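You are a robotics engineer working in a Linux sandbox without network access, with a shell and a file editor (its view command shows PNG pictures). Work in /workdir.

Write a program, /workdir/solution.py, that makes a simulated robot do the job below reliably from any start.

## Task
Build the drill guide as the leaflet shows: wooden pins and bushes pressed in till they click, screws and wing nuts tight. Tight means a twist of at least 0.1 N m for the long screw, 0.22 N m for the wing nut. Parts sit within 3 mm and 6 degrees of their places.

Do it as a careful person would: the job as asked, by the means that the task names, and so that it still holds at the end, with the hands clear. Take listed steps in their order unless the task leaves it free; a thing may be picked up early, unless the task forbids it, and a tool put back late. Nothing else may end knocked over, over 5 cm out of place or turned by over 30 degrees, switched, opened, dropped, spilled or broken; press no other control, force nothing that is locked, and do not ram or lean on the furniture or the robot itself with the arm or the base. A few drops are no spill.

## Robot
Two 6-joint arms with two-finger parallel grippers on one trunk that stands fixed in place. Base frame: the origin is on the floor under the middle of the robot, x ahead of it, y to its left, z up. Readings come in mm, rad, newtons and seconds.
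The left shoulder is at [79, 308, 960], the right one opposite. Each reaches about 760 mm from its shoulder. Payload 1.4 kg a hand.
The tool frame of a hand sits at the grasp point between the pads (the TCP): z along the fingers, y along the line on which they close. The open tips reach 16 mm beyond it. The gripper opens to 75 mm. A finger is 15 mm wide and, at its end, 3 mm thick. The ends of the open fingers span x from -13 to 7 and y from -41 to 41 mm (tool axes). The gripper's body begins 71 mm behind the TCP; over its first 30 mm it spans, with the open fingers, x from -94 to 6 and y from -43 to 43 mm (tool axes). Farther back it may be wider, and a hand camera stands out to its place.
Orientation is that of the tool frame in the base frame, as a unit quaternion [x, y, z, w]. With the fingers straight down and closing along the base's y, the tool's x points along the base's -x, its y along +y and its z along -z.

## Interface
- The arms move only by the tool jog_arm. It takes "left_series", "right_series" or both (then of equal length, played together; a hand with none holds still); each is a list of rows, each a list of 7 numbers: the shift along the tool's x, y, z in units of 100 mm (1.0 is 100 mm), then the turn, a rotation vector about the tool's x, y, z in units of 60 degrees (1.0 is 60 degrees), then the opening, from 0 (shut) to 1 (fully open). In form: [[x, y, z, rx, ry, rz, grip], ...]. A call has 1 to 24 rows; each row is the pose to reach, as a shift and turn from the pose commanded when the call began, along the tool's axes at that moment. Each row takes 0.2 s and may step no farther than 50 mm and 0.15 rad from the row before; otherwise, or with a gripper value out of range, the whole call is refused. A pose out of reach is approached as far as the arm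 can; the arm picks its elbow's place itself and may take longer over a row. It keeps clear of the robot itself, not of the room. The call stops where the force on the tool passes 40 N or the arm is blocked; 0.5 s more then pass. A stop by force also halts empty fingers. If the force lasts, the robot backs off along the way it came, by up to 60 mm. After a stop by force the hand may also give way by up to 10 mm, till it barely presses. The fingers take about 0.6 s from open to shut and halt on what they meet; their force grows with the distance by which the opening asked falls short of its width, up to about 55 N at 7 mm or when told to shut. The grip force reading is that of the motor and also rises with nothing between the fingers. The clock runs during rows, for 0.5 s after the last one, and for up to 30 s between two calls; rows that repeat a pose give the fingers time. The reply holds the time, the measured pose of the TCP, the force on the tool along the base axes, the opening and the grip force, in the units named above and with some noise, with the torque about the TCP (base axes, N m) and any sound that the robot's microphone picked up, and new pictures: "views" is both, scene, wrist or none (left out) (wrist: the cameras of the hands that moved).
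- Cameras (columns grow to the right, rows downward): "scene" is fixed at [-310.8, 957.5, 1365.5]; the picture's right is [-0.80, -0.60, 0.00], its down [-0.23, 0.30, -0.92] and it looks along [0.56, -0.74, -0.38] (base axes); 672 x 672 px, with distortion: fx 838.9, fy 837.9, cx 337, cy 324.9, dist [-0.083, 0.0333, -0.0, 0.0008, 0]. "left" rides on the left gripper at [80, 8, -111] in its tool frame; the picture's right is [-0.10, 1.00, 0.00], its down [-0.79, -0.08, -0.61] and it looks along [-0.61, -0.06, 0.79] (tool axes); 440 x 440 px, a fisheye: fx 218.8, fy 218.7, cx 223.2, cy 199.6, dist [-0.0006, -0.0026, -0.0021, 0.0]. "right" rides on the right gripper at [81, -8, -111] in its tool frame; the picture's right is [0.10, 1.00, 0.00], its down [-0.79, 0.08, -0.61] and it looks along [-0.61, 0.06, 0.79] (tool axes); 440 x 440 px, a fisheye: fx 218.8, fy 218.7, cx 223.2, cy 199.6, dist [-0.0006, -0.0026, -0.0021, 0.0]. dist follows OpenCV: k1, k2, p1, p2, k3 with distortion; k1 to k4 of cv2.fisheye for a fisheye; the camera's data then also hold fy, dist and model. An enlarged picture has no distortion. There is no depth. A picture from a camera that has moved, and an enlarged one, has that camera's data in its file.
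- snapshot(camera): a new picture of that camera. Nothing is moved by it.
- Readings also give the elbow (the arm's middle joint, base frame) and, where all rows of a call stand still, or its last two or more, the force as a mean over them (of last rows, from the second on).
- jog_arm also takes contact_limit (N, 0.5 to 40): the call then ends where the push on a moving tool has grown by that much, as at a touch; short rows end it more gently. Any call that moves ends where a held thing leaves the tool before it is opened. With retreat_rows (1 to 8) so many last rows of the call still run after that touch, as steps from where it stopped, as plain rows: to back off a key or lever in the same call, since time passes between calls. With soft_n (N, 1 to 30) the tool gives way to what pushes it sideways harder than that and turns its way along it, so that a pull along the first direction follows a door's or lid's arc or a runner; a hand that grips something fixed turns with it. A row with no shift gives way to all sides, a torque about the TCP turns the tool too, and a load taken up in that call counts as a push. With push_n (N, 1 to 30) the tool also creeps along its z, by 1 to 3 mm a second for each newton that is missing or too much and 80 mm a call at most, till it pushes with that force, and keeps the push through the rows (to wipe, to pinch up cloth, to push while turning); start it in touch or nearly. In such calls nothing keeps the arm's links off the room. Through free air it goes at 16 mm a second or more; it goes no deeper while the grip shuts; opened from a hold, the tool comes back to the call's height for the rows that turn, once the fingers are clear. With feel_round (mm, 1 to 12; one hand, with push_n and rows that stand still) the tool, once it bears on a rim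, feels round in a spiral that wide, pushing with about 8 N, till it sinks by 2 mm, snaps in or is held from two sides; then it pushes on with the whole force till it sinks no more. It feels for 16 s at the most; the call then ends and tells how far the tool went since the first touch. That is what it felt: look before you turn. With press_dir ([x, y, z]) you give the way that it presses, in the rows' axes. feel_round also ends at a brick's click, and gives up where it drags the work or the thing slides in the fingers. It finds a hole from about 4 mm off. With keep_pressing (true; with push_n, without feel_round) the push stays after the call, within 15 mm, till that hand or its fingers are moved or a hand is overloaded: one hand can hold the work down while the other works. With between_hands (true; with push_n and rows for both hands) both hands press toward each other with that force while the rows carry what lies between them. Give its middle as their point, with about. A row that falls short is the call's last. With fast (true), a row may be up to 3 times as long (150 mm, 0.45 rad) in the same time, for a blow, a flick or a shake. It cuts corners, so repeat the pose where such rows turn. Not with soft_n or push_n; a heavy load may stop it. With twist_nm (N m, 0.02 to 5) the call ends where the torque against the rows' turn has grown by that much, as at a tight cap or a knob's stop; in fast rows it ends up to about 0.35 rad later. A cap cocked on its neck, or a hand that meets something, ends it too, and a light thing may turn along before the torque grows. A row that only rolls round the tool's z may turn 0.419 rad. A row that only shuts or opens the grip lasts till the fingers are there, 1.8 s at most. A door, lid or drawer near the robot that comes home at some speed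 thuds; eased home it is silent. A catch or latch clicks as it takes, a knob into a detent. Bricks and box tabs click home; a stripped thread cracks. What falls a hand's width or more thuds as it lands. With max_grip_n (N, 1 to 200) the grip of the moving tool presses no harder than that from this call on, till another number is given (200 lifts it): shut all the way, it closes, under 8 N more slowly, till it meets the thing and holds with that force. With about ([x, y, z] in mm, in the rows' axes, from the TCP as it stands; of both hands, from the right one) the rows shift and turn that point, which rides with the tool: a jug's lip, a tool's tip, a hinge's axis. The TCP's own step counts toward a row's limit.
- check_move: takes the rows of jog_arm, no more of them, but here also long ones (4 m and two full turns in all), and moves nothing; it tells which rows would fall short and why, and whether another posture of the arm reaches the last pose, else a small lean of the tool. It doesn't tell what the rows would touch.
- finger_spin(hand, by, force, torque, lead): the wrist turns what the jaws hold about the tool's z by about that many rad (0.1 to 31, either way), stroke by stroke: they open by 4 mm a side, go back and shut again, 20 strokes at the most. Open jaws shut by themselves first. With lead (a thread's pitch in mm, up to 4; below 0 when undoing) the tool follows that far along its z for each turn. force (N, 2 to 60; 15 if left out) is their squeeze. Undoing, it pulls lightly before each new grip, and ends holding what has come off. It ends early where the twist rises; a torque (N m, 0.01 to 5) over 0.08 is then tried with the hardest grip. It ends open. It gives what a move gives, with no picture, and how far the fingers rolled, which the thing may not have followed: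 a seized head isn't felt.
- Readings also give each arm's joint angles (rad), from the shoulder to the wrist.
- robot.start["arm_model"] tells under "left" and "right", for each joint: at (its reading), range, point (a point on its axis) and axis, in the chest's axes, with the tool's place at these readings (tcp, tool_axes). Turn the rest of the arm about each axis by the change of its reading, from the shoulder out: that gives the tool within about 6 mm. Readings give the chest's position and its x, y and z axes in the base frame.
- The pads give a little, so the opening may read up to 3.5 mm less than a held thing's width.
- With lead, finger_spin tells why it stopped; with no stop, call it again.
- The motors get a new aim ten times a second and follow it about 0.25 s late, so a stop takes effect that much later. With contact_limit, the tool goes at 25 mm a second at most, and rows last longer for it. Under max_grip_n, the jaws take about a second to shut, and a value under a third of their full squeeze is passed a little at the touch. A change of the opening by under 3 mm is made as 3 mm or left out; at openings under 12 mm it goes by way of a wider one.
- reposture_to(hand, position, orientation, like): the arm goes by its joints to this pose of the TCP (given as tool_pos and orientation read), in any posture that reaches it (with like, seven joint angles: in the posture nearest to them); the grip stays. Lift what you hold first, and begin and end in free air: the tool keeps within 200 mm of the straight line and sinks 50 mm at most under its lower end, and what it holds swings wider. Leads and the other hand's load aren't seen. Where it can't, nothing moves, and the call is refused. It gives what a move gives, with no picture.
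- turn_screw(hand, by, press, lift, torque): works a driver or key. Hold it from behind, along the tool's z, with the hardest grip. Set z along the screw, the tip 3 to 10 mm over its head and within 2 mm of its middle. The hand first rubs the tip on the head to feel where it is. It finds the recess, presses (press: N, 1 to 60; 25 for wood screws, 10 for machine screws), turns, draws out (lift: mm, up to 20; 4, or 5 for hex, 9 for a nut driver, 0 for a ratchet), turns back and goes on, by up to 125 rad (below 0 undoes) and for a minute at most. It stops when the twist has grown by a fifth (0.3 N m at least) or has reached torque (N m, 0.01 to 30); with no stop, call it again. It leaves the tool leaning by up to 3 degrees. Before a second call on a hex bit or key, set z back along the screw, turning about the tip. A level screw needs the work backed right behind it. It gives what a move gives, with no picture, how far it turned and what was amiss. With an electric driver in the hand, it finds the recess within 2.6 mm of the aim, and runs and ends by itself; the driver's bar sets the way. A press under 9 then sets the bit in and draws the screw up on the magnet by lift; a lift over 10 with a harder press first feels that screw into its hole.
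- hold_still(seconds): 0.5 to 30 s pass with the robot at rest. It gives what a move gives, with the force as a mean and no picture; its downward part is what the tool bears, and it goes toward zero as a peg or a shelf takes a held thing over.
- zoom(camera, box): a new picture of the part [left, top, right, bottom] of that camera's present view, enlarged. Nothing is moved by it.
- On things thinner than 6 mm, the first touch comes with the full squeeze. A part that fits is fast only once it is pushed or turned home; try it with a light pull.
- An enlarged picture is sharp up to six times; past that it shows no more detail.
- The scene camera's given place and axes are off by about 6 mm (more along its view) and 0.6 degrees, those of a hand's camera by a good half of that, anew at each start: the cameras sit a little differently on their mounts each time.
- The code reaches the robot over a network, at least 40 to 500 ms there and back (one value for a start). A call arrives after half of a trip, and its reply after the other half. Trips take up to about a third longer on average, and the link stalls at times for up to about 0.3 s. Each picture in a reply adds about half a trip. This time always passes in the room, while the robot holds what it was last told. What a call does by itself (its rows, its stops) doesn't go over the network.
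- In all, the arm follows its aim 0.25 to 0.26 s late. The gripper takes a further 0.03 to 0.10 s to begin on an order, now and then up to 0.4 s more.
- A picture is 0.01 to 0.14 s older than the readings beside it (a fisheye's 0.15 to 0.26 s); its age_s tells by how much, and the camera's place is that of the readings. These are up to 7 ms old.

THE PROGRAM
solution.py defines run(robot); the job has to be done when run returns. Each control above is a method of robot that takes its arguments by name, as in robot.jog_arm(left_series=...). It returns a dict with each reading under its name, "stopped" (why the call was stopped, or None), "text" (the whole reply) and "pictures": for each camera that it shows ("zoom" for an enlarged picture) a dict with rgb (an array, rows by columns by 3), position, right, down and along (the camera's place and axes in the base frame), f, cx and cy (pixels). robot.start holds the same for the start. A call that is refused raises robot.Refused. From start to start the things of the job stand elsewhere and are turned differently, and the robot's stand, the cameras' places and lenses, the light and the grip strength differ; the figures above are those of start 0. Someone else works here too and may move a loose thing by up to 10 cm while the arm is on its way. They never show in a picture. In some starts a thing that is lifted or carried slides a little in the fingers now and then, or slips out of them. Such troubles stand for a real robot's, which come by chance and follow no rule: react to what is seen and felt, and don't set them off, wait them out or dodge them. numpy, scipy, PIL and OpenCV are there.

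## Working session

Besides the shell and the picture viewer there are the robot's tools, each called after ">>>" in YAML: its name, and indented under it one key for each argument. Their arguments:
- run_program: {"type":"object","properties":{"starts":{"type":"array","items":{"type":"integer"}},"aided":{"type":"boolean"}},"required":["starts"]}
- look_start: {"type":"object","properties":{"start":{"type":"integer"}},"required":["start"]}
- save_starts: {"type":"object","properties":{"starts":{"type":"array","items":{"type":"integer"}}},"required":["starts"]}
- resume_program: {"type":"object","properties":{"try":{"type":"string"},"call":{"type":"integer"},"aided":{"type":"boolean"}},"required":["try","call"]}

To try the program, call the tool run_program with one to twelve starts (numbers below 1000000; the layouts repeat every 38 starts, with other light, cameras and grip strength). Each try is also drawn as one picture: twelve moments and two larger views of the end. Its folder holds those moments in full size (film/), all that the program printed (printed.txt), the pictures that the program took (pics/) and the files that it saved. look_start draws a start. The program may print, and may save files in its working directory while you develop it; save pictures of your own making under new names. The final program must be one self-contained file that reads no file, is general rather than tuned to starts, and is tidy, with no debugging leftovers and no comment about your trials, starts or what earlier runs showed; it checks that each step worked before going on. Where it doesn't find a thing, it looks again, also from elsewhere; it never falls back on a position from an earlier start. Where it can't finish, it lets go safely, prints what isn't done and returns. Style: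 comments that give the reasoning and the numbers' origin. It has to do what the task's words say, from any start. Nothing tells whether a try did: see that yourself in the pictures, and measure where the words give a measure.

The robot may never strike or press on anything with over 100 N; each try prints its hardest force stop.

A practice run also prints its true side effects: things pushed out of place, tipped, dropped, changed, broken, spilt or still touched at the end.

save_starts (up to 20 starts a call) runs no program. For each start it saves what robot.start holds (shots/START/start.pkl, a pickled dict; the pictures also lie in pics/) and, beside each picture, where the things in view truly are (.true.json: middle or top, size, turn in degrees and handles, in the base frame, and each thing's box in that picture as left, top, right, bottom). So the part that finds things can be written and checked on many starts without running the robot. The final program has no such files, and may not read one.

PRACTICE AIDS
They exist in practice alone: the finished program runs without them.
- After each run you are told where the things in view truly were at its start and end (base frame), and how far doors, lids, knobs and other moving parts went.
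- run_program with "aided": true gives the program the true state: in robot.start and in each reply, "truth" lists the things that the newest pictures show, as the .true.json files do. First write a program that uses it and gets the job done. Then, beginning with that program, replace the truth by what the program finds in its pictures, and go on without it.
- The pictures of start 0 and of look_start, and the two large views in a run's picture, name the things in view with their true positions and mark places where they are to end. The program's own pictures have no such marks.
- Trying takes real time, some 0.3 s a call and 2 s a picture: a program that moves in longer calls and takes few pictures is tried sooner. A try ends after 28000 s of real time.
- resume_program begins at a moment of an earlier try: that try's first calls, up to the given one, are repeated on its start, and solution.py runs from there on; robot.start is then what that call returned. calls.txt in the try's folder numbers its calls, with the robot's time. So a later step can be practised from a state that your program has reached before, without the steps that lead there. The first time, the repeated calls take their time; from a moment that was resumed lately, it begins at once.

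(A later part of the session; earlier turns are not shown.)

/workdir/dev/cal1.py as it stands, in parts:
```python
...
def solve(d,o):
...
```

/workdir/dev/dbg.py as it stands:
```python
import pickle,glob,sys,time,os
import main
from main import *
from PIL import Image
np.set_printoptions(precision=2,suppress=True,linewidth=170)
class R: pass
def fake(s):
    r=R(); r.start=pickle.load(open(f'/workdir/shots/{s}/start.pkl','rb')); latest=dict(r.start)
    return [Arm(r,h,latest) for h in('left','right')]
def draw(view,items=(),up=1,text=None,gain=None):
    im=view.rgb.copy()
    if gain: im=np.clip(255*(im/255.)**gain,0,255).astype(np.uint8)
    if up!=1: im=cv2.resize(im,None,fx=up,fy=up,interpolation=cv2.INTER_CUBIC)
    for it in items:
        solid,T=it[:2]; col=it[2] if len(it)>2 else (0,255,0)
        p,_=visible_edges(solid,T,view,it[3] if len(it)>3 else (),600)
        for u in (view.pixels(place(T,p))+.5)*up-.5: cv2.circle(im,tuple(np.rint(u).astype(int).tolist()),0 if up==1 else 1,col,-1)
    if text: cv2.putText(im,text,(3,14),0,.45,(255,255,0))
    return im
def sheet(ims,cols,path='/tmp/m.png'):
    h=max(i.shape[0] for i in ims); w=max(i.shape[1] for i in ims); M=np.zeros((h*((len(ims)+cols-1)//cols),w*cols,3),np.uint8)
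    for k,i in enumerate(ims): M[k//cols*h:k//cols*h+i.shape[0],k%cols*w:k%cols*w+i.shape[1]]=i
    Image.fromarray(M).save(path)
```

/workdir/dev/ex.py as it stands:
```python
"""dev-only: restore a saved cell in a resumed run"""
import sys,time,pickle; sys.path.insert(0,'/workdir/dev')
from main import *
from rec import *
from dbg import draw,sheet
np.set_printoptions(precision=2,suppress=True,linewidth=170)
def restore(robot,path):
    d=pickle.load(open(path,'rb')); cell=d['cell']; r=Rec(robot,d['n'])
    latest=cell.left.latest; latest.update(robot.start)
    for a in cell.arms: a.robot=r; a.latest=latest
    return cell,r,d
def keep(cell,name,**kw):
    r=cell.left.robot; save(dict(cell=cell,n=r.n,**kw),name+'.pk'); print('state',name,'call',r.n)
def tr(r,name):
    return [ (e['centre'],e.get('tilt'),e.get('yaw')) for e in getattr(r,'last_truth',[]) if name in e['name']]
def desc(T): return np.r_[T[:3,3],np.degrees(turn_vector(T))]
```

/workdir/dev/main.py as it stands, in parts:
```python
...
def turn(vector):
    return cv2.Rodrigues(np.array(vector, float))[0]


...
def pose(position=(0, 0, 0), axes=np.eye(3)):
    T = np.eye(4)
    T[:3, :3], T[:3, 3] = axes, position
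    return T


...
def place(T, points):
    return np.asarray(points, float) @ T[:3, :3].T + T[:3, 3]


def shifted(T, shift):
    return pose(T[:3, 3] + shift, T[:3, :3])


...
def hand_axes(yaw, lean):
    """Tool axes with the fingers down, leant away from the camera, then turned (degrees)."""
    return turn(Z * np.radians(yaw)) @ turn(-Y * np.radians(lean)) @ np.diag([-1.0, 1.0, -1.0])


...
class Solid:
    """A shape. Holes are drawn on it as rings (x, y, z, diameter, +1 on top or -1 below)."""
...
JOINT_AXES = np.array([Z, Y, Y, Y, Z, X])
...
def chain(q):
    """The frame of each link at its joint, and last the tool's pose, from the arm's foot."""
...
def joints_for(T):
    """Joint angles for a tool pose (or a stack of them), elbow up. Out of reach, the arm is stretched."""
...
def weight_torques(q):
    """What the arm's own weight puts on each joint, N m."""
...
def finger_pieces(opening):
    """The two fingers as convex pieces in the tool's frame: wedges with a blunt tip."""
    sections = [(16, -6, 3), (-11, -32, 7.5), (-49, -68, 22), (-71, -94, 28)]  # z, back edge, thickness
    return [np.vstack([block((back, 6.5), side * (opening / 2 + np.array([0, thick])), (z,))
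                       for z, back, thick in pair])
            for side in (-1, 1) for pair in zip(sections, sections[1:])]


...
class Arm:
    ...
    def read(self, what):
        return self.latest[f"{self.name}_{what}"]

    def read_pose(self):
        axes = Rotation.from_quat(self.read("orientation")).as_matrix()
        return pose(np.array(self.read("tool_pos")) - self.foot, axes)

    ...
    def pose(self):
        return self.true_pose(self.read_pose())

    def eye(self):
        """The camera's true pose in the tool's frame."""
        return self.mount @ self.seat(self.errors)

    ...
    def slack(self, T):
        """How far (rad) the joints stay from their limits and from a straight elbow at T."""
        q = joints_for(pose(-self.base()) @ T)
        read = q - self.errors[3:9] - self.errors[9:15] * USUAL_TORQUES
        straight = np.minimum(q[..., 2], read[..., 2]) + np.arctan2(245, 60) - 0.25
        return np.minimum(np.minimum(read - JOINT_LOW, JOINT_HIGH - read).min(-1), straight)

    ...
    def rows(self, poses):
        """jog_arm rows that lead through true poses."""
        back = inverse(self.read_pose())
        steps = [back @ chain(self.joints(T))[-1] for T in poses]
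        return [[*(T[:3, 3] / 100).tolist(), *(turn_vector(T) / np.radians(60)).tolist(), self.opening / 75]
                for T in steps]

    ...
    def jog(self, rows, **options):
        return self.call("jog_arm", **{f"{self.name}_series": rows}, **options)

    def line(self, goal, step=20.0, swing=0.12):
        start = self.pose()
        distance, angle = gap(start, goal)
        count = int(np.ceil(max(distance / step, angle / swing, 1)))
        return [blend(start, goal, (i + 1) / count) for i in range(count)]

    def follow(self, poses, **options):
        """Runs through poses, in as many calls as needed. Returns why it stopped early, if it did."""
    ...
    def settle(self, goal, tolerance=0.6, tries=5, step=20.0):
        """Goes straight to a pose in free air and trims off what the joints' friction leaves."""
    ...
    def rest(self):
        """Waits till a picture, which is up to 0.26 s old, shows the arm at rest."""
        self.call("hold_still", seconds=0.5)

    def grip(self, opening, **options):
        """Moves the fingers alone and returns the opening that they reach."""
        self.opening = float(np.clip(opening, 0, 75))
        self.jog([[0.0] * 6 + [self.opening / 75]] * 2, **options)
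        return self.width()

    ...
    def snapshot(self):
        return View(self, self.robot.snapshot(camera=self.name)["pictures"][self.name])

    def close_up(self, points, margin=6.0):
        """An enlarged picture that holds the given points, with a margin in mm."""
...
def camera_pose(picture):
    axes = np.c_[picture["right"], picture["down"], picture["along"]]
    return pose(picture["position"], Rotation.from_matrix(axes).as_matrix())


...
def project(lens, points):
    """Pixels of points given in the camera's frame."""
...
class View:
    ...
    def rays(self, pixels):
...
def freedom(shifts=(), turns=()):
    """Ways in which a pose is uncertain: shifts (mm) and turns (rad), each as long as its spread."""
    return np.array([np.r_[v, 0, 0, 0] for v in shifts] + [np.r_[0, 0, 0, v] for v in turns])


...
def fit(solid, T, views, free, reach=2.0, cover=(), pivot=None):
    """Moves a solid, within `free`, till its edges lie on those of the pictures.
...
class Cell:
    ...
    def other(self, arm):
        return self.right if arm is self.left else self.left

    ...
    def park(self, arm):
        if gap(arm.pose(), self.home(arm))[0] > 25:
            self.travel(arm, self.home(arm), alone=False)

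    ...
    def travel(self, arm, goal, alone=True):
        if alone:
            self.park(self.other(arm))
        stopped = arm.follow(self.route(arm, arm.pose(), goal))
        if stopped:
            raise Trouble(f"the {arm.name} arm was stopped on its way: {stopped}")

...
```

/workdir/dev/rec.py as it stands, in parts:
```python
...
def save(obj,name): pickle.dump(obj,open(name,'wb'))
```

View /workdir/runs/015_start1/m.png

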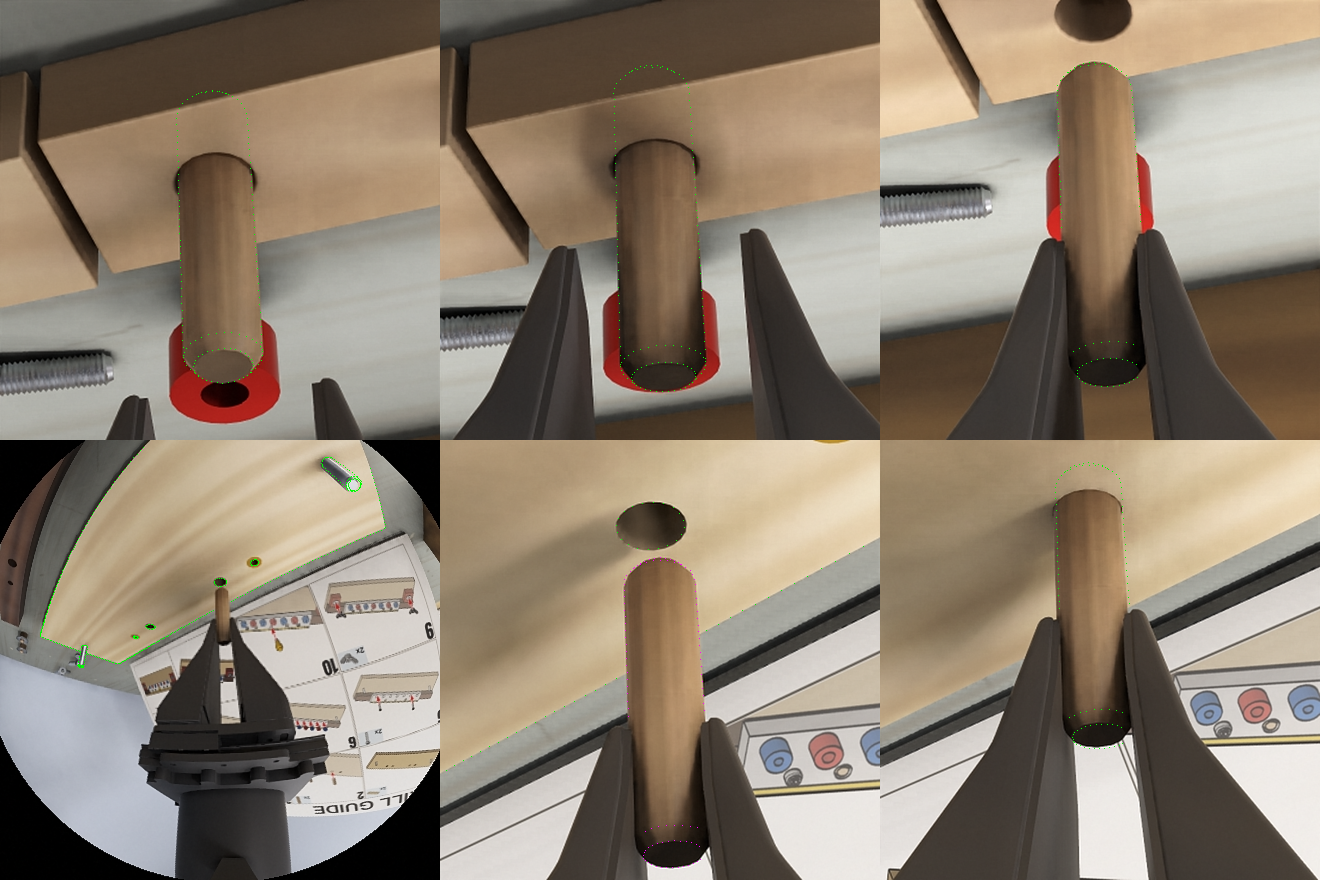

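```bash
cd /workdir && cat > solution.py <<'EOF'
import sys; sys.path.insert(0,'/workdir/dev')
from ex import *
def run(robot):
    cell,r,d=restore(robot,'/workdir/runs/015_start1/b.pk'); arm=cell.left; ims=[]
    pin=arm.held; board=[t for t in cell.things if t.kind=='board'][0]; hole=place(board.pose,(40,48,21))
    def show(tag,rep): print(tag,(arm.pose()@arm.hold)[:3,3]-hole,arm.read('contact_force'),rep['stopped'],{k:v for k,v in rep.items() if not k.startswith(('left_','right_','chest')) and k not in('text','pictures','truth','stopped')}, [l for l in rep['text'].split('\n') if not l.startswith(('left_','right_','chest','time','left joints'))])
    for n in (10,15,20,25,30):
        down=(arm.pose()[:3,:3].T@-Z).tolist()
        rep=arm.jog([[0]*6+[0]]*8,push_n=n,press_dir=down); show(n,rep)
    v=arm.close_up([hole,hole+Z*44],10); ims.append(draw(v,[(pin.solid,arm.pose()@arm.hold)])); keep(cell,'b'); print(tr(r,'pin'))
    rep=arm.jog([[0]*6+[0]]*2); show('still',rep)
    arm.grip(20); arm.rest(); T=pose(hole-Z*12); v=arm.close_up([hole,hole+Z*44],10);ims.append(draw(v,[(pin.solid,T)])); show('open',rep)
    arm.follow(arm.line(shifted(arm.pose(),Z*25),6)); arm.rest(); v=arm.close_up([hole,hole+Z*44],10);ims.append(draw(v,[(pin.solid,T)])); print(tr(r,'pin'));  arm.snapshot();print(r.last_truth)
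    sheet(ims,3,'m.png')
EOF
```

```text
(no output)
```

>>> resume_program:
  try: "015_start1"
  call: 135
  aided: true

```text
start 1: the program ran to its end; ended at 199 s after 14 calls; force stops 0; side effects: jig base is still touched; picture: runs/016_start1/film.png
truly, at the start (base frame, mm): guide fence middle [355.0, -112.0, 752.0], turned -90.0 degrees; bush plate middle [285.0, -112.0, 748.0], turned -90.0 degrees; stop block middle [263.0, -304.0, 752.0], turned 74.0 degrees; wide washer middle [375.0, -362.0, 753.0], turned -90.0 degrees; stop block middle [256.0, -367.0, 752.0], turned 109.0 degrees; wide washer middle [375.0, -422.0, 753.0], turned -90.0 degrees; index pin middle [286.0, 70.0, 762.0], turned 119.0 degrees; blue drill bush middle [235.0, 220.0, 752.0], turned -147.0 degrees; red drill bush middle [265.0, 158.0, 752.0], turned 107.0 degrees; blue drill bush middle [332.0, 207.0, 753.0], turned -84.0 degrees; red drill bush middle [465.0, 236.0, 752.0], turned 31.0 degrees; blue drill bush middle [237.0, 305.0, 752.0], turned 131.0 degrees; red drill bush middle [379.0, 158.0, 752.0], turned 106.0 degrees; blue drill bush middle [230.0, 162.0, 752.0], turned 78.0 degrees; locating pin middle [425.0, 288.0, 764.0], turned -90.0 degrees; long screw middle [260.0, 34.0, 746.0], turned -19.0 degrees
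truly, at the end (base frame, mm): guide fence middle [355.0, -112.0, 752.0], turned -90.0 degrees; bush plate middle [285.0, -112.0, 748.0], turned -90.0 degrees; stop block middle [263.0, -304.0, 752.0], turned 74.0 degrees; wide washer middle [375.0, -362.0, 753.0], turned -90.0 degrees; stop block middle [256.0, -367.0, 752.0], turned 109.0 degrees; wide washer middle [375.0, -422.0, 753.0], turned -90.0 degrees; index pin middle [286.0, 70.0, 762.0], turned 119.0 degrees; blue drill bush middle [235.0, 220.0, 752.0], turned -147.0 degrees; red drill bush middle [265.0, 158.0, 752.0], turned 107.0 degrees; blue drill bush middle [332.0, 207.0, 752.0], turned -84.0 degrees; red drill bush middle [465.0, 236.0, 752.0], turned 31.0 degrees; blue drill bush middle [237.0, 305.0, 752.0], turned 131.0 degrees; red drill bush middle [379.0, 158.0, 752.0], turned 106.0 degrees; blue drill bush middle [230.0, 162.0, 752.0], turned 78.0 degrees; locating pin middle [425.0, 288.0, 764.0], turned -90.0 degrees; long screw middle [260.0, 34.0, 746.0], turned -19.0 degrees
.094, -1.92]} []
open [ 44.93 -31.13 -45.06] [1.5, 1.1, 10.2] None {'time': 193.4, "left joints allow a turn about the tool's z of": [2.094, -1.92]} []
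[([286.0, 70.0, 762.0], 0, 119.0), ([425.0, 288.0, 764.0], 0, -90.0)]
[{'name': 'guide fence', 'centre': [355.0, -112.0, 752.0], 'size': [360.0, 30.0, 20.0], 'yaw': -90.0, 'tilt': 0, 'foot_top_z': [742.0, 762.0]}, {'name': 'bush plate', 'centre': [285.0, -112.0, 748.0], 'size': [228.0, 50.0, 12.0], 'yaw': -90.0, 'tilt': 0, 'foot_top_z': [742.0, 754.0]}, {'name': 'stop block', 'centre': [263.0, -304.0, 752.0], 'size': [36.0, 49.0, 20.0], 'yaw': 74.0, 'tilt': 0, 'foot_top_z': [742.0, 762.0]}, {'name': 'wide washer', 'centre': [375.0, -362.0, 753.0], 'size': [24.0, 24.0, 2.0], 'yaw': -90.0, 'tilt': 0, 'foot_top_z': [752.0, 754.0]}, {'name': 'wide washer', 'centre': [375.0, -422.0, 753.0], 'size': [24.0, 24.0, 2.0], 'yaw': -90.0, 'tilt': 0, 'foot_top_z': [752.0, 754.0]}, {'name': 'index pin', 'centre': [286.0, 70.0, 762.0], 'size': [20.0, 20.0, 41.0], 'yaw': 119.0, 'tilt': 0, 'foot_top_z': [742.0, 783.0]}, {'name': 'blue drill bush', 'centre': [235.0, 220.0, 752.0], 'size': [18.0, 18.0, 21.0], 'yaw': -147.0, 'tilt': 0, 'foot_top_z': [742.0, 763.0]}, {'name': 'red drill bush', 'centre': [265.0, 158.0, 752.0], 'size': [18.0, 18.0, 21.0], 'yaw': 107.0, 'tilt': 0, 'foot_top_z': [742.0, 763.0]}, {'name': 'blue drill bush', 'centre': [332.0, 207.0, 752.0], 'size': [18.0, 18.0, 21.0], 'yaw': -84.0, 'tilt': 51, 'foot_top_z': [737.0, 767.0]}, {'name': 'red drill bush', 'centre': [465.0, 236.0, 752.0], 'size': [18.0, 18.0, 21.0], 'yaw': 31.0, 'tilt': 0, 'foot_top_z': [742.0, 763.0]}, {'name': 'blue drill bush', 'centre': [237.0, 305.0, 752.0], 'size': [18.0, 18.0, 21.0], 'yaw': 131.0, 'tilt': 0, 'foot_top_z': [742.0, 763.0]}, {'name': 'red drill bush', 'centre': [379.0, 158.0, 752.0], 'size': [18.0, 18.0, 21.0], 'yaw': 106.0, 'tilt': 0, 'foot_top_z': [742.0, 763.0]}, {'name': 'blue drill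 bush', 'centre': [230.0, 162.0, 752.0], 'size': [18.0, 18.0, 21.0], 'yaw': 78.0, 'tilt': 0, 'foot_top_z': [742.0, 763.0]}, {'name': 'locating pin', 'centre': [425.0, 288.0, 764.0], 'size': [10.0, 10.0, 44.0], 'yaw': -90.0, 'tilt': 0, 'foot_top_z': [742.0, 786.0]}, {'name': 'long screw', 'centre': [260.0, 34.0, 746.0], 'size': [11.0, 11.0, 42.0], 'yaw': -19.0, 'tilt': 85, 'foot_top_z': [738.0, 754.0]}, {'name': 'wing nut', 'centre': [477.0, -490.0, 750.0], 'size': [39.0, 16.0, 20.0], 'yaw': 9.0, 'tilt': 90, 'foot_top_z': [736.0, 763.0]}]
```

```bash
cd /workdir && head -8 runs/016_start1/printed.txt | cut -c1-400; cut -c1-330 runs/016_start1/log.txt
```

```text
10 [  0.36  -0.84 -10.24] [-0.9, 0.8, 11.0] None {'time': 183.2, "left joints allow a turn about the tool's z of": [2.094, -1.92]} []
15 [  2.29  -3.39 -11.14] [4.1, -2.6, 14.1] None {'time': 185.5, "left joints allow a turn about the tool's z of": [2.094, -1.92]} []
20 [  2.24  -3.56 -12.84] [-5.9, 4.7, 19.8] None {'time': 187.7, "left joints allow a turn about the tool's z of": [2.094, -1.92]} []
25 [  4.04  -3.99 -13.96] [-9.2, 7.5, 22.5] None {'time': 190.0, "left joints allow a turn about the tool's z of": [2.094, -1.92]} []
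30 [ 10.79  -9.14 -30.43] [-9.2, 7.4, 23.7] None {'time': 192.2, "left joints allow a turn about the tool's z of": [2.094, -1.92]} []
state b call 141
[([286.0, 70.0, 762.0], 0, 119.0), ([425.0, 288.0, 764.0], 0, -90.0)]
still [ 10.9   -9.24 -30.44] [-6.6, 6.1, 23.5] None {'time': 193.4, "left joints allow a turn about the tool's z of": [2.094, -1.92]} []
136 jog_arm l n=8 [0, 0, 0, 0, 0, 0, 0] {'push_n': 10, 'press_dir': [0.42006537606529354, -0.002568644356897908, 0.9074902103589277]} -> t=183.2 p=[508.0, -65.2, 798.3] F=[-0.9, 0.8, 11.0] T=[0.13, 0.17, 0.0] w=8.9/54.9 {"left joints allow a turn about the tool's z of": [2.094, -1.92]}
137 jog_arm l n=8 [0, 0, 0, 0, 0, 0, 0] {'push_n': 15, 'press_dir': [0.4200596521635744, -0.0025642671043727095, 0.9074928722356084]} -> t=185.5 p=[509.6, -67.5, 797.4] F=[4.1, -2.6, 14.1] T=[0.24, 0.23, -0.04] w=8.9/55.4 {"left joints allow a turn about the tool's z of": [2.094, -1.92]}
138 jog_arm l n=8 [0, 0, 0, 0, 0, 0, 0] {'push_n': 20, 'press_dir': [0.4317315520289663, -0.002475974707061453, 0.9019987453050641]} -> t=187.7 p=[509.6, -67.7, 795.7] F=[-5.9, 4.7, 19.8] T=[0.25, 0.24, -0.05] w=8.9/55.0 {"left joints allow a turn about the tool's z of": [2.094, -1.92]}
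139 jog_arm l n=8 [0, 0, 0, 0, 0, 0, 0] {'push_n': 25, 'press_dir': [0.4314810157005493, -0.001945610298784388, 0.902119918686306]} -> t=190.0 p=[511.3, -68.0, 794.6] F=[-9.2, 7.5, 22.5] T=[0.19, 0.19, 0.01] w=8.9/54.6 {"left joints allow a turn about the tool's z of": [2.094, -1.92]}
140 jog_arm l n=8 [0, 0, 0, 0, 0, 0, 0] {'push_n': 30, 'press_dir': [0.4356072010095592, -0.0013161676315255615, 0.9001358975906822]} -> t=192.2 p=[517.7, -72.9, 778.2] F=[-9.2, 7.4, 23.7] T=[0.09, 0.09, 0.0] w=7.6/55.2 {"left joints allow a turn about the tool's z of": [2.094, -1.92]}
141 zoom l
142 jog_arm l n=2 [0, 0, 0, 0, 0, 0, 0] {} -> t=193.4 p=[517.8, -73.0, 778.2] F=[-6.6, 6.1, 23.5] T=[0.08, 0.16, 0.01] w=7.6/54.9 {"left joints allow a turn about the tool's z of": [2.094, -1.92]}
143 jog_arm l n=2 [0.0, 0.0, 0.0, 0.0, 0.0, 0.0, 20.0] {} -> t=194.7 p=[535.8, -86.6, 778.2] F=[-6.4, 5.2, 20.0] T=[0.0, 0.18, -0.05] w=19.5/0.0 {"left joints allow a turn about the tool's z of": [2.094, -1.92]}
144 hold_still r n=0  {'seconds': 0.5} -> t=195.8 p=[289.8, -303.6, 980.6] F=[1.6, 0.6, -0.8] T=[0.02, 0.0, 0.0] w=74.9/0.0 {}
145 zoom l
146 jog_arm l n=5 [-14.0, 0.0, -20.6, -0.0, 0.1, 0.0, 20.0] {} -> t=197.6 p=[547.1, -89.6, 763.8] F=[-2.9, 4.6, 6.2] T=[-0.08, 0.08, -0.04] w=19.5/0.1 {"left joints allow a turn about the tool's z of": [2.094, -1.92]}
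147 hold_still r n=0  {'seconds': 0.5} -> t=198.7 p=[289.8, -303.6, 980.6] F=[0.4, -0.2, -0.4] T=[0.01, -0.01, -0.01] w=74.9/0.0 {}
148 zoom l
149 snapshot l
```

View /workdir/runs/016_start1/m.png

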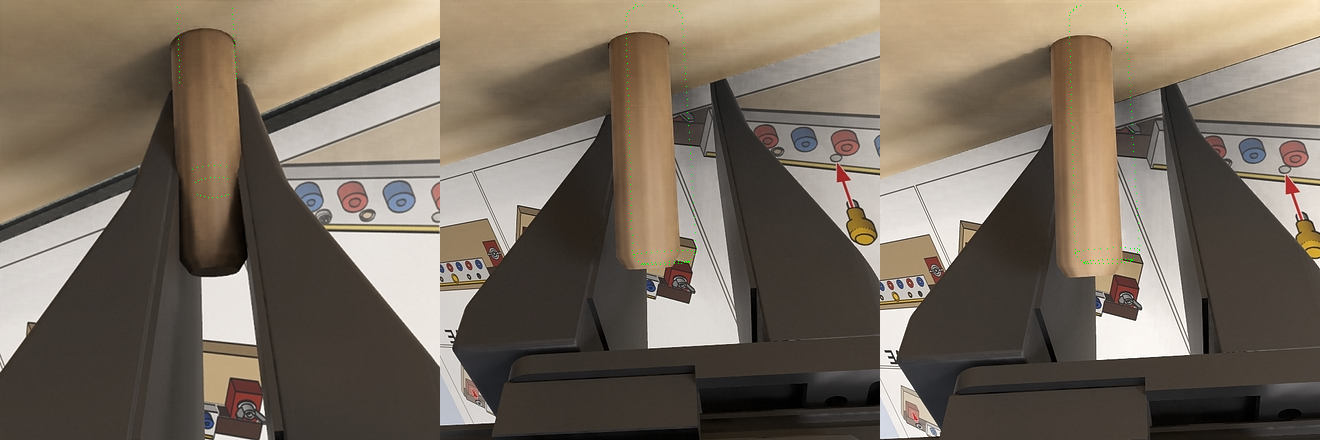

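```bash
cd /workdir && cat > solution.py <<'EOF'
import sys; sys.path.insert(0,'/workdir/dev')
from ex import *
def run(robot):
    cell,r,d=restore(robot,'/workdir/runs/014_start1/found.pk'); arm=cell.right; L=[]
    jog=arm.jog
    def spy(rows,**o):
        rep=jog(rows,**o); L.append((rows[-1],{k:v for k,v in rep.items() if k.startswith('right_') or k=='stopped'})); return rep
    arm.jog=spy
    arm.grip(0)
    def rel(shift,rot=(0,0,0),n=6):
        R=arm.read_pose()[:3,:3]; row=np.r_[R.T@np.array(shift)/100,R.T@np.radians(rot)/np.radians(60),0]
        arm.jog([(row*min(1,(i+1)/(n-3))).tolist() for i in range(n)])
    rng=np.random.default_rng(0)
    for (x,y,yaw,lean) in ((520,-470,0,15),(420,-480,-40,0),(640,-430,-10,35),(400,-470,30,-20)):
        T=pose((x,y,775),hand_axes(yaw,lean)); cell.travel(arm,T); arm.settle(T,1)
        for i in range(5): rel(rng.normal(0,3,3)*(1,1,.5),rng.normal(0,1.5,3))
        arm.settle(T,1)
        for dz in (-12,-4,-4,-4,-4,-4,-8,-8,-8): rel((0,0,dz)); print(dz,arm.pose()[:3,3],arm.read('contact_force'))
        for v,w in (((4,0,0),(0,0,0)),((-8,0,0),(0,0,0)),((4,5,0),(0,0,0)),((0,-10,0),(0,0,0)),((0,5,0),(0,0,4)),((0,0,0),(0,0,-4))): rel(v,w)
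        for dz in (10,10,10,10,16): rel((0,0,dz))
    save(L,'L.pk')
EOF
```

```text
(no output)
```

>>> resume_program:
  try: "014_start1"
  call: 87

```text
start 1: the program crashed; ended at 182 s after 35 calls; force stops 0; side effects: none; picture: runs/017_start1/film.png
truly, at the start (base frame, mm): guide fence middle [355.0, -112.0, 752.0], turned -90.0 degrees; bush plate middle [285.0, -112.0, 748.0], turned -90.0 degrees; stop block middle [263.0, -304.0, 752.0], turned 74.0 degrees; wide washer middle [375.0, -362.0, 753.0], turned -90.0 degrees; stop block middle [256.0, -367.0, 752.0], turned 109.0 degrees; wide washer middle [375.0, -422.0, 753.0], turned -90.0 degrees; index pin middle [286.0, 70.0, 762.0], turned 119.0 degrees; blue drill bush middle [235.0, 220.0, 752.0], turned -147.0 degrees; red drill bush middle [265.0, 158.0, 752.0], turned 107.0 degrees; blue drill bush middle [332.0, 207.0, 753.0], turned -84.0 degrees; red drill bush middle [465.0, 236.0, 752.0], turned 31.0 degrees; blue drill bush middle [237.0, 305.0, 752.0], turned 131.0 degrees; red drill bush middle [379.0, 158.0, 752.0], turned 106.0 degrees; blue drill bush middle [230.0, 162.0, 752.0], turned 78.0 degrees; locating pin middle [425.0, 288.0, 764.0], turned -90.0 degrees; long screw middle [260.0, 34.0, 746.0], turned -19.0 degrees
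truly, at the end (base frame, mm): guide fence middle [355.0, -112.0, 752.0], turned -90.0 degrees; bush plate middle [285.0, -112.0, 748.0], turned -90.0 degrees; stop block middle [263.0, -304.0, 752.0], turned 74.0 degrees; wide washer middle [375.0, -362.0, 753.0], turned -90.0 degrees; stop block middle [256.0, -367.0, 752.0], turned 109.0 degrees; wide washer middle [375.0, -422.0, 753.0], turned -90.0 degrees; index pin middle [286.0, 69.0, 762.0], turned 119.0 degrees; blue drill bush middle [235.0, 220.0, 752.0], turned -147.0 degrees; red drill bush middle [265.0, 158.0, 752.0], turned 107.0 degrees; blue drill bush middle [333.0, 207.0, 752.0], turned -83.0 degrees; red drill bush middle [465.0, 236.0, 752.0], turned 31.0 degrees; blue drill bush middle [237.0, 305.0, 752.0], turned 131.0 degrees; red drill bush middle [379.0, 158.0, 752.0], turned 106.0 degrees; blue drill bush middle [230.0, 162.0, 752.0], turned 78.0 degrees; locating pin middle [425.0, 288.0, 764.0], turned -90.0 degrees; long screw middle [260.0, 33.0, 746.0], turned -19.0 degrees
-12 [ 520.41 -470.1   765.28] [-0.9, 0.0, 1.1]
-4 [ 520.45 -470.6   763.12] [-1.0, 0.6, 2.3]
-4 [ 520.46 -470.6   762.81] [-0.9, 0.0, 4.5]
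-4 [ 520.66 -470.7   762.32] [-2.1, 1.9, 7.1]
-4 [ 520.67 -470.71  761.93] [-2.0, 0.6, 8.5]
-4 [ 520.97 -470.71  761.63] [-2.7, 1.3, 11.7]
-8 [ 520.69 -471.2   761.04] [-4.5, 3.9, 16.1]
-8 [ 520.99 -471.11  760.55] [-6.4, 2.4, 20.1]
-8 [ 521.5  -470.93  759.97] [-5.6, 2.8, 26.0]
Traceback (most recent call last):
  File "solution.py", line 15, in run
    T=pose((x,y,775),hand_axes(yaw,lean)); cell.travel(arm,T); arm.settle(T,1)
                                           ~~~~~~~~~~~^^^^^^^
  File "/workdir/dev/main.py", line 875, in travel
    stopped = arm.follow(self.route(arm, arm.pose(), goal))
                         ~~~~~~~~~~^^^^^^^^^^^^^^^^^^^^^^^
  File "/workdir/dev/main.py", line 870, in route
    raise Trouble(f"no free way for the {arm.name} hand")
main.Trouble: no free way for the right hand
```

```bash
cd /workdir && cat > solution.py <<'EOF'
import sys; sys.path.insert(0,'/workdir/dev')
from ex import *
def run(robot):
    s=int(open('/workdir/dev/which').read())
    cell,r,d=restore(robot,f'/workdir/runs/014_start{s}/found.pk'); ims=[]
    board=[t for t in cell.things if t.kind=='board'][0]
    for arm in cell.arms[::-1]:
        L=[]; cell.park(cell.other(arm))
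        def spy(rows,jog=arm.jog,**o):
            rep=jog(rows,**o); L.append((rows[-1],{k[len(arm.name)+1:]:v for k,v in rep.items() if k.startswith(arm.name+'_')},rep['stopped'])); return rep
        arm.jog=spy
        arm.grip(0)
        def rel(shift,rot=(0,0,0),n=6):
            R=arm.read_pose()[:3,:3]; row=np.r_[R.T@np.array(shift)/100,R.T@np.radians(rot)/np.radians(60),0]
            arm.jog([(row*min(1,(i+1)/(n-3))).tolist() for i in range(n)])
        rng=np.random.default_rng(0); k=arm.side
        for (x,y,yaw,lean) in ((560,-112+k*95,-k*20,15),(540,-112+k*100,-k*60,0),(590,-112+k*10,-k*30,38),(530,-112+k*90,k*10,-12)):
            T=pose((x,y,797),hand_axes(yaw,lean))
            if arm.slack(T)<0.05: print('skip'); continue
            cell.travel(arm,T); arm.settle(T,1)
            for i in range(4): rel(rng.normal(0,3,3)*(1,1,.5),rng.normal(0,1.5,3))
            arm.settle(T,1); arm.rest(); w=arm.snapshot()
            B,su=fit(board.solid,board.pose,[w],freedom((3*X,3*Y,3*Z),(0.02*Z,0.005*X,0.005*Y)),3); print(arm.name,lean,'board wide',desc(B),su)
            out=[]
            for dz in (-10,-3,-3,-3,-3,-3,-6,-8,-8):
                rel((0,0,dz)); out.append(f"{place(arm.pose(),np.vstack(finger_pieces(0)))[:,2].min()-763:.1f}/{arm.read('contact_force')[2]}")
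                if len(out)==6: ims.append(draw(arm.close_up(place(arm.pose(),Z*12),12),[(Solid(finger_pieces(0)[::3],spacing=.6),arm.pose(),(0,255,0),None)]))
            print(' '.join(out))
            for v,w in (((4,0,0),(0,0,0)),((-8,0,0),(0,0,0)),((4,5,0),(0,0,0)),((0,-10,0),(0,0,0)),((0,5,0),(0,0,4)),((0,0,0),(0,0,-4))): rel(v,w)
            for dz in (10,10,10,17): rel((0,0,dz))
        save(L,f'L{arm.name}.pk'); arm.grip(30); del arm.jog
    sheet(ims,4,'m.png')
EOF
echo 1 > dev/which
```

```text
(no output)
```

>>> resume_program:
  try: "014_start1"
  call: 87

```text
start 1: the program ran to its end; ended at 456 s after 209 calls; force stops 0; side effects: none; picture: runs/018_start1/film.png
truly, at the start (base frame, mm): guide fence middle [355.0, -112.0, 752.0], turned -90.0 degrees; bush plate middle [285.0, -112.0, 748.0], turned -90.0 degrees; stop block middle [263.0, -304.0, 752.0], turned 74.0 degrees; wide washer middle [375.0, -362.0, 753.0], turned -90.0 degrees; stop block middle [256.0, -367.0, 752.0], turned 109.0 degrees; wide washer middle [375.0, -422.0, 753.0], turned -90.0 degrees; index pin middle [286.0, 70.0, 762.0], turned 119.0 degrees; blue drill bush middle [235.0, 220.0, 752.0], turned -147.0 degrees; red drill bush middle [265.0, 158.0, 752.0], turned 107.0 degrees; blue drill bush middle [332.0, 207.0, 753.0], turned -84.0 degrees; red drill bush middle [465.0, 236.0, 752.0], turned 31.0 degrees; blue drill bush middle [237.0, 305.0, 752.0], turned 131.0 degrees; red drill bush middle [379.0, 158.0, 752.0], turned 106.0 degrees; blue drill bush middle [230.0, 162.0, 752.0], turned 78.0 degrees; locating pin middle [425.0, 288.0, 764.0], turned -90.0 degrees; long screw middle [260.0, 34.0, 746.0], turned -19.0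 degrees
truly, at the end (base frame, mm): guide fence middle [355.0, -112.0, 752.0], turned -90.0 degrees; bush plate middle [285.0, -112.0, 748.0], turned -90.0 degrees; stop block middle [263.0, -304.0, 752.0], turned 74.0 degrees; wide washer middle [375.0, -362.0, 753.0], turned -90.0 degrees; stop block middle [256.0, -367.0, 752.0], turned 109.0 degrees; wide washer middle [375.0, -422.0, 753.0], turned -90.0 degrees; index pin middle [286.0, 70.0, 762.0], turned 119.0 degrees; blue drill bush middle [235.0, 220.0, 752.0], turned -147.0 degrees; red drill bush middle [265.0, 158.0, 752.0], turned 107.0 degrees; blue drill bush middle [335.0, 208.0, 751.0], turned -90.0 degrees; red drill bush middle [465.0, 236.0, 752.0], turned 31.0 degrees; blue drill bush middle [237.0, 305.0, 752.0], turned 131.0 degrees; red drill bush middle [379.0, 158.0, 752.0], turned 106.0 degrees; blue drill bush middle [230.0, 162.0, 752.0], turned 78.0 degrees; locating pin middle [425.0, 288.0, 764.0], turned -90.0 degrees; long screw middle [260.0, 34.0, 746.0], turned -19.0 degrees
right 15 board wide [ 570.81 -113.54  742.22    0.37   -0.08    0.08] 0.7080293422193848
7.5/0.7 5.5/1.6 3.4/0.5 3.3/3.2 2.8/4.6 2.5/6.2 2.2/9.7 1.5/12.9 1.0/17.5
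right 0 board wide [ 570.86 -113.8   742.35   -0.03   -0.     -0.44] 0.8433951697797061
9.0/1.2 6.6/0.5 3.9/0.7 3.5/2.7 3.2/2.8 3.1/3.7 2.4/6.7 2.0/11.3 1.4/14.4
right 38 board wide [ 570.23 -111.69  743.23    0.44    0.17   -0.3 ] 0.7843446512985814
15.0/0.3 9.9/1.4 7.6/1.5 4.6/1.4 3.8/2.5 3.6/2.7 3.4/3.8 2.7/6.7 2.4/8.6
right -12 board wide [ 568.78 -112.76  743.21    0.23   -0.14   -0.39] 0.6330634990311559
11.5/0.7 9.2/0.8 6.1/1.0 4.0/0.1 3.7/1.2 3.5/3.3 3.0/6.3 2.3/6.3 1.5/14.2
left 15 board wide [ 569.98 -112.73  740.85   -0.03    0.15   -0.41] 0.8007525706348231
11.3/-0.3 10.5/0.7 8.7/0.6 5.9/0.2 4.5/0.1 0.9/0.3 0.9/2.8 0.1/5.3 -0.4/8.7
skip
left 38 board wide [ 568.47 -111.6   741.08    0.09    0.5    -0.19] 0.8440725910103271
17.7/1.4 13.7/-0.2 12.2/1.4 8.3/0.5 6.4/0.7 3.3/0.7 0.5/1.4 -0.2/3.2 -0.6/4.5
skip
```

```bash
cd /workdir && ls runs/015_start1/pics | head -20; cat > dev/t7.py <<'EOF'
from dbg import *
import json
def load(p):
    d=json.load(open(p+'.json')); d['rgb']=np.array(Image.open(p+'.png').convert('RGB')); return d
fs=sorted(glob.glob('/workdir/runs/018_start1/pics/*.png'))
print([os.path.basename(f) for f in fs][:8])
fs=sorted(glob.glob('/workdir/runs/015_start1/pics/*.png')); 
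w=[f for f in fs if 'left' in f and 'zoom' not in f][-1]; z=fs[fs.index(w)+1]; print(w,z)
W,Zm=load(w[:-4]),load(z[:-4]); print({k:v for k,v in W.items() if k!='rgb'}); print({k:v for k,v in Zm.items() if k!='rgb'})
u,v=np.meshgrid(np.arange(440.),np.arange(440.)); rays=np.c_[(u.ravel()-Zm['cx'])/Zm['f'],(v.ravel()-Zm['cy'])/Zm['f'],np.ones(440*440)]
p=project(W,rays@camera_pose(Zm)[:3,:3].T@camera_pose(W)[:3,:3]).reshape(440,440,2).astype(np.float32)
a=cv2.remap(W['rgb'],p,None,cv2.INTER_CUBIC); g=lambda i:cv2.GaussianBlur(cv2.cvtColor(i,cv2.COLOR_RGB2GRAY).astype(np.float32),(0,0),3)
cc,M=cv2.findTransformECC(g(Zm['rgb']),g(a),np.eye(2,3,dtype=np.float32),cv2.MOTION_AFFINE); np.set_printoptions(precision=4); print(cc,M,M@[220,220,1])
EOF
cd dev; python t7.py
cat > st1.py <<'EOF'
from dbg import *
def jac(q):
    fr=chain(q); tip=fr[-1][:3,3]
    ax=np.array([f[:3,:3]@a for f,a in zip(fr,JOINT_AXES)])
    return np.vstack([np.cross(ax,tip-np.array([f[:3,3] for f in fr[:6]])).T/1000,ax.T])
for name,side in (('right',-1),('left',1)):
    L=pickle.load(open(f'/workdir/runs/018_start1/L{name}.pk','rb')); foot=np.array([60,300*side,960.])
    P=[pose(np.array(r['tool_pos'])-foot,Rotation.from_quat(r['orientation']).as_matrix()) for _,r,_ in L]
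    Q=np.array([joints_for(T) for T in P]); Wr=np.array([np.r_[r.get('mean force',r['contact_force']),r['ft_torque']] for _,r,_ in L])
    tau=np.array([jac(q).T@w for q,w in zip(Q,Wr)]); G=np.array([weight_torques(q) for q in Q])
    steps=[pose(np.array(row[:3])*100,turn(np.array(row[3:6])*np.radians(60))) for row,_,_ in L]
    def lead(x):
        A=P[0]@pose(x[:3],turn(x[3:6])); out=[joints_for(A)]
        for S in steps[1:]: A=A@S; out.append(joints_for(A))
        return np.array(out)-Q
    def res(x): return ((lead(x)-(-tau*x[6:12]+G*x[12:18]+x[18:24]))*[600,600,400,200,170,50]).ravel()
    r=least_squares(res,np.r_[np.zeros(6),np.full(6,.02),np.zeros(12)],loss='soft_l1'); x=r.x
    np.set_printoptions(precision=4); print(name,len(L),'k',1/x[6:12],'\n g',x[12:18],'c',x[18:24],'\n rms',res(x).reshape(-1,6).std(0),x[:6])
    np.set_printoptions(precision=2)
    if side<0:
        for l,t in list(zip(np.degrees(lead(x)),tau))[3:32]: print(l,t)
EOF
python st1.py
```

```text
106_zoom.json
106_zoom.png
120_zoom.json
120_zoom.png
128_zoom.json
128_zoom.png
134_zoom.json
134_zoom.png
142_left.json
142_left.png
143_zoom.json
143_zoom.png
161_zoom.json
161_zoom.png
['107_zoom.png', '119_right.png', '128_zoom.png', '154_right.png', '162_zoom.png', '194_right.png', '202_zoom.png', '232_right.png']
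/workdir/runs/015_start1/pics/142_left.png /workdir/runs/015_start1/pics/143_zoom.png
{'position': [413.3, 12.6, 883.0], 'right': [0.6503, 0.758, 0.0495], 'down': [0.3102, -0.3245, 0.8935], 'along': [0.6934, -0.5658, -0.4461], 'f': 218.8, 'cx': 223.2, 'cy': 199.6, 'fy': 218.7, 'dist': [-0.0006, -0.0026, -0.0021, 0.0], 'model': 'fisheye', 'age_s': 0.23}
{'position': [413.3, 12.6, 883.0], 'right': [0.6503, 0.758, 0.0495], 'down': [0.3102, -0.3245, 0.8935], 'along': [0.6934, -0.5658, -0.4461], 'f': 1141.6, 'cx': 227.0, 'cy': 393.9, 'age_s': 0.23}
0.9598969110690971 [[ 0.9934  0.0007 -1.5206]
 [ 0.0004  0.9948 -2.1165]] [217.1874 216.8166]
right 119 k [102.4545  75.5762 137.1751  47.8687 118.1108  49.8607] 
 g [-0.     -0.0017 -0.0135  0.0173  0.0167 -0.304 ] c [-0.0037  0.0167  0.0792 -0.0338  0.0063 -0.0046] 
 rms [1.4693 4.6608 3.0628 6.0825 0.9599 0.2291] [ 0.6086 -1.4296  2.5228 -0.006  -0.0143  0.0014]
[-0.49 -0.18  1.21 -1.68  0.66 -0.75] [ 0.15 -0.06 -0.32 -0.23  0.1   0.04]
[-0.05  0.36  0.6  -1.4   0.11 -0.18] [-0.35  0.45  1.39  0.94 -0.14 -0.08]
[-0.06 -0.68  1.32 -1.83  0.12 -0.07] [-0.23 -0.2  -0.96 -0.66 -0.08 -0.06]
[-0.32 -0.37  1.04 -1.71  0.77 -0.28] [-0.05 -0.04 -0.8  -0.61 -0.07  0.01]
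[-0.39  0.29  0.69 -0.86  0.66 -0.29] [-0.11  0.11  0.58  0.38 -0.1  -0.05]
[-0.39  0.01  1.15 -1.3   0.56 -0.32] [-0.13  0.72  2.73  1.91 -0.03 -0.03]
[-0.37  0.1   1.3  -1.76  0.53 -0.29] [ 0.05 -0.34 -0.15  0.04  0.01  0.02]
[-0.31  0.13  1.53 -2.03  0.53 -0.35] [ 0.23 -0.09  0.42  0.37  0.11  0.06]
[-0.32  0.22  1.62 -2.09  0.41 -0.26] [-0.01 -0.76 -0.55 -0.09  0.01  0.03]
[-0.24  0.66  1.63 -2.31  0.42 -0.3 ] [ 0.08 -1.14 -0.87 -0.19  0.03  0.03]
[-0.32  0.94  1.82 -2.67  0.44 -0.27] [ 0.01 -1.73 -0.98 -0.01  0.01  0.02]
[-0.28  1.33  1.9  -3.03  0.43 -0.24] [ 0.18 -2.35 -1.53 -0.18  0.07  0.01]
[-0.34  2.17  2.02 -3.85  0.45 -0.28] [ 0.04 -3.55 -1.8   0.11 -0.   -0.03]
[-0.25  3.23  2.21 -5.12  0.45 -0.32] [ 0.27 -4.51 -1.61  0.65  0.12  0.03]
[-0.29  4.26  2.49 -6.42  0.46 -0.36] [ 0.23 -5.9  -2.15  0.8   0.08  0.01]
[-0.37  4.6   1.8  -6.42  0.46 -0.43] [ 0.15 -5.47 -1.07  1.49  0.05  0.02]
[-0.25  4.14  2.73 -5.85  0.49 -0.31] [-0.1  -6.36 -3.19  0.17 -0.03  0.04]
[ 0.02  4.5   2.08 -6.15  0.62 -0.12] [-0.29 -5.65 -1.19  1.41 -0.07 -0.05]
[-0.63  4.24  2.55 -6.16  0.12 -0.75] [ 0.43 -6.56 -3.31  0.13  0.17  0.08]
[-0.21  4.59  1.83 -5.51  0.28 -1.23] [-0.   -5.47 -1.27  1.27  0.06  0.09]
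[-0.19  4.36  2.34 -6.09 -0.14 -0.34] [-0.05 -5.59 -1.8   0.96  0.07 -0.01]
[-0.15  3.06  1.97 -4.32 -0.14 -0.31] [ 0.02 -3.83 -1.06  0.76  0.11  0.04]
[-0.21  1.67  1.85 -2.93 -0.02 -0.35] [-0.1  -1.6   0.2   0.86  0.01 -0.01]
[-0.24  0.45  1.41 -1.38  0.09 -0.35] [-0.11 -0.13  0.55  0.46 -0.03 -0.05]
[-0.18 -0.7   0.89 -1.34  0.09 -0.29] [-0.03  0.76  0.49  0.05 -0.02 -0.02]
[-0.01 -0.05  0.94 -1.18  0.08 -0.72] [-0.36  1.08  2.69  1.81 -0.08  0.25]
[-0.05 -0.06  1.15 -1.33  0.12 -0.72] [-0.17 -0.08 -0.66 -0.53 -0.01 -0.01]
[-0.22  0.    0.79 -1.32  0.13 -0.43] [-0.15  0.28  0.99  0.76 -0.03  0.08]
[-0.3  -0.54  1.45 -1.5   0.45 -0.51] [-0.07 -0.02 -0.3  -0.26 -0.02  0.03]
left 69 k [  206.6752   105.8706   375.8879 24539.2245  -313.4291    52.0466] 
 g [ 0.      0.0017 -0.0176  0.0169 -0.0983  0.5325] c [ 0.0164 -0.0054  0.0974 -0.0144 -0.0063 -0.0129] 
 rms [1.4288 7.0899 3.0696 3.0499 0.7215 0.1668] [ 3.9646  2.7165  3.5108  0.0021  0.0137 -0.0262]
```

```bash
cd /workdir/dev && cat > st2.py <<'EOF'
from dbg import *
def jac(q):
    fr=chain(q); tip=fr[-1][:3,3]
    ax=np.array([f[:3,:3]@a for f,a in zip(fr,JOINT_AXES)])
    return np.vstack([np.cross(ax,tip-np.array([f[:3,3] for f in fr[:6]])).T/1000,ax.T])
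np.set_printoptions(precision=3)
for name,side,x0 in (('right',-1,[ 0.6,-1.4,2.5,-0.006,-0.0143,0.0014]),('left',1,[0,0,3,0,0,0])):
    L=pickle.load(open(f'/workdir/runs/018_start1/L{name}.pk','rb')); foot=np.array([60,300*side,960.])
    P=[pose(np.array(r['tool_pos'])-foot,Rotation.from_quat(r['orientation']).as_matrix()) for _,r,_ in L]
    Q=np.array([joints_for(T) for T in P]); Wr=np.array([np.r_[r.get('mean force',r['contact_force']),r['ft_torque']] for _,r,_ in L])
    steps=[pose(np.array(row[:3])*100,turn(np.array(row[3:6])*np.radians(60))) for row,_,_ in L]
    A=P[0]@pose(x0[:3],turn(x0[3:6])); out=[joints_for(A)]
    for S in steps[1:]: A=A@S; out.append(joints_for(A))
    lead=np.array(out)-Q; dl=np.diff(lead,axis=0); dW=np.diff(Wr,axis=0); ok=abs(np.diff(Q,axis=0)).max(1)<0.06
    J=np.array([jac(q) for q in Q[1:]])[ok]; dl=dl[ok]; dW=dW[ok]; print(name,ok.sum(),dW.std(0))
    def full(j,lam): return np.linalg.solve(j@j.T+lam*np.eye(6),j)
    def posonly(j,lam): return np.vstack([np.linalg.solve(j[:3]@j[:3].T+lam*np.eye(3),j[:3]),np.zeros((3,6))])
    for f,lam in ((full,0),(full,1e-4),(full,1e-3),(full,1e-2),(posonly,0),(posonly,1e-3)):
        M=np.array([-f(j,lam)*l for j,l in zip(J,dl)]); w=np.array([1,1,1,10,10,10.])
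        k=np.linalg.lstsq((M*w[:,None]).reshape(-1,6),(dW*w).ravel(),rcond=None)[0]; print(f.__name__,lam,k,(M@k-dW).std(0))
    if side<0:
        i=np.arange(0,22); C=np.linalg.lstsq(dl[i],dW[i],rcond=None)[0]; print(C.T, (dl[i]@C-dW[i]).std(0)); print(-np.linalg.inv(J[5].T))
EOF
python st2.py
```

```text
right 107 [3.915 1.427 2.074 0.055 0.068 0.042]
full 0 [24.428 14.808  8.8    2.17  -0.421  3.52 ] [3.58  1.203 1.727 0.059 0.135 0.037]
full 0.0001 [24.458 14.927  8.872  2.184 -0.42   3.527] [3.579 1.203 1.724 0.059 0.135 0.037]
full 0.001 [24.724 15.979  9.525  2.309 -0.406  3.585] [3.572 1.2   1.704 0.06  0.136 0.037]
full 0.01 [26.902 24.849 17.441  3.127 -0.253  4.179] [3.516 1.181 1.565 0.062 0.144 0.038]
posonly 0 [  66.344   48.871  142.913   37.41    56.626 -172.525] [3.048 0.996 1.124 0.055 0.068 0.042]
posonly 0.001 [  66.656   49.677  145.808   38.208   56.471 -173.22 ] [3.046 0.995 1.114 0.055 0.068 0.042]
[[-278.856  -45.73   254.462   71.472   26.152   65.381]
 [-196.456  -27.537   55.28     3.007    3.35    -5.859]
 [  17.447  151.692   86.177  -39.834  -25.968  -12.061]
 [   9.603   -3.619   -2.473   -1.887    1.629   -1.63 ]
 [  -5.735    3.742    7.689    2.129   -4.823    3.206]
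 [   2.91    -0.249   -2.685   -1.694   -2.443    3.226]] [2.58  0.831 0.547 0.033 0.034 0.03 ]
[[ 0.564 -3.097  5.329 -2.258 -0.164  0.54 ]
 [-2.404 -0.705  1.2   -0.382  0.699 -2.303]
 [-0.     2.068  1.175 -3.243  0.    -0.   ]
 [ 0.413  0.154 -0.312  0.381 -1.052  0.112]
 [ 0.097 -0.696  1.322 -1.601 -0.247  0.026]
 [ 0.016 -0.021  0.041 -0.068 -0.295  0.973]]
left 58 [5.375 4.777 1.461 0.05  0.07  0.049]
full 0 [21.134  6.364  4.633 -1.075  0.131  7.474] [5.254 4.671 1.403 0.084 0.092 0.036]
full 0.0001 [21.169  6.529  4.701 -1.075  0.132  7.481] [5.253 4.671 1.401 0.084 0.092 0.036]
full 0.001 [21.475  8.091  5.32  -1.071  0.138  7.548] [5.25  4.668 1.387 0.085 0.093 0.036]
full 0.01 [23.952 28.299 13.606 -0.985  0.246  8.149] [5.214 4.636 1.231 0.093 0.1   0.036]
posonly 0 [  112.717    46.02    104.067    46.444   -68.948 -1152.147] [5.038 4.41  1.28  0.05  0.07  0.049]
posonly 0.001 [  113.709    46.763   106.646    47.557   -68.927 -1166.781] [5.038 4.409 1.273 0.05  0.07  0.049]
```

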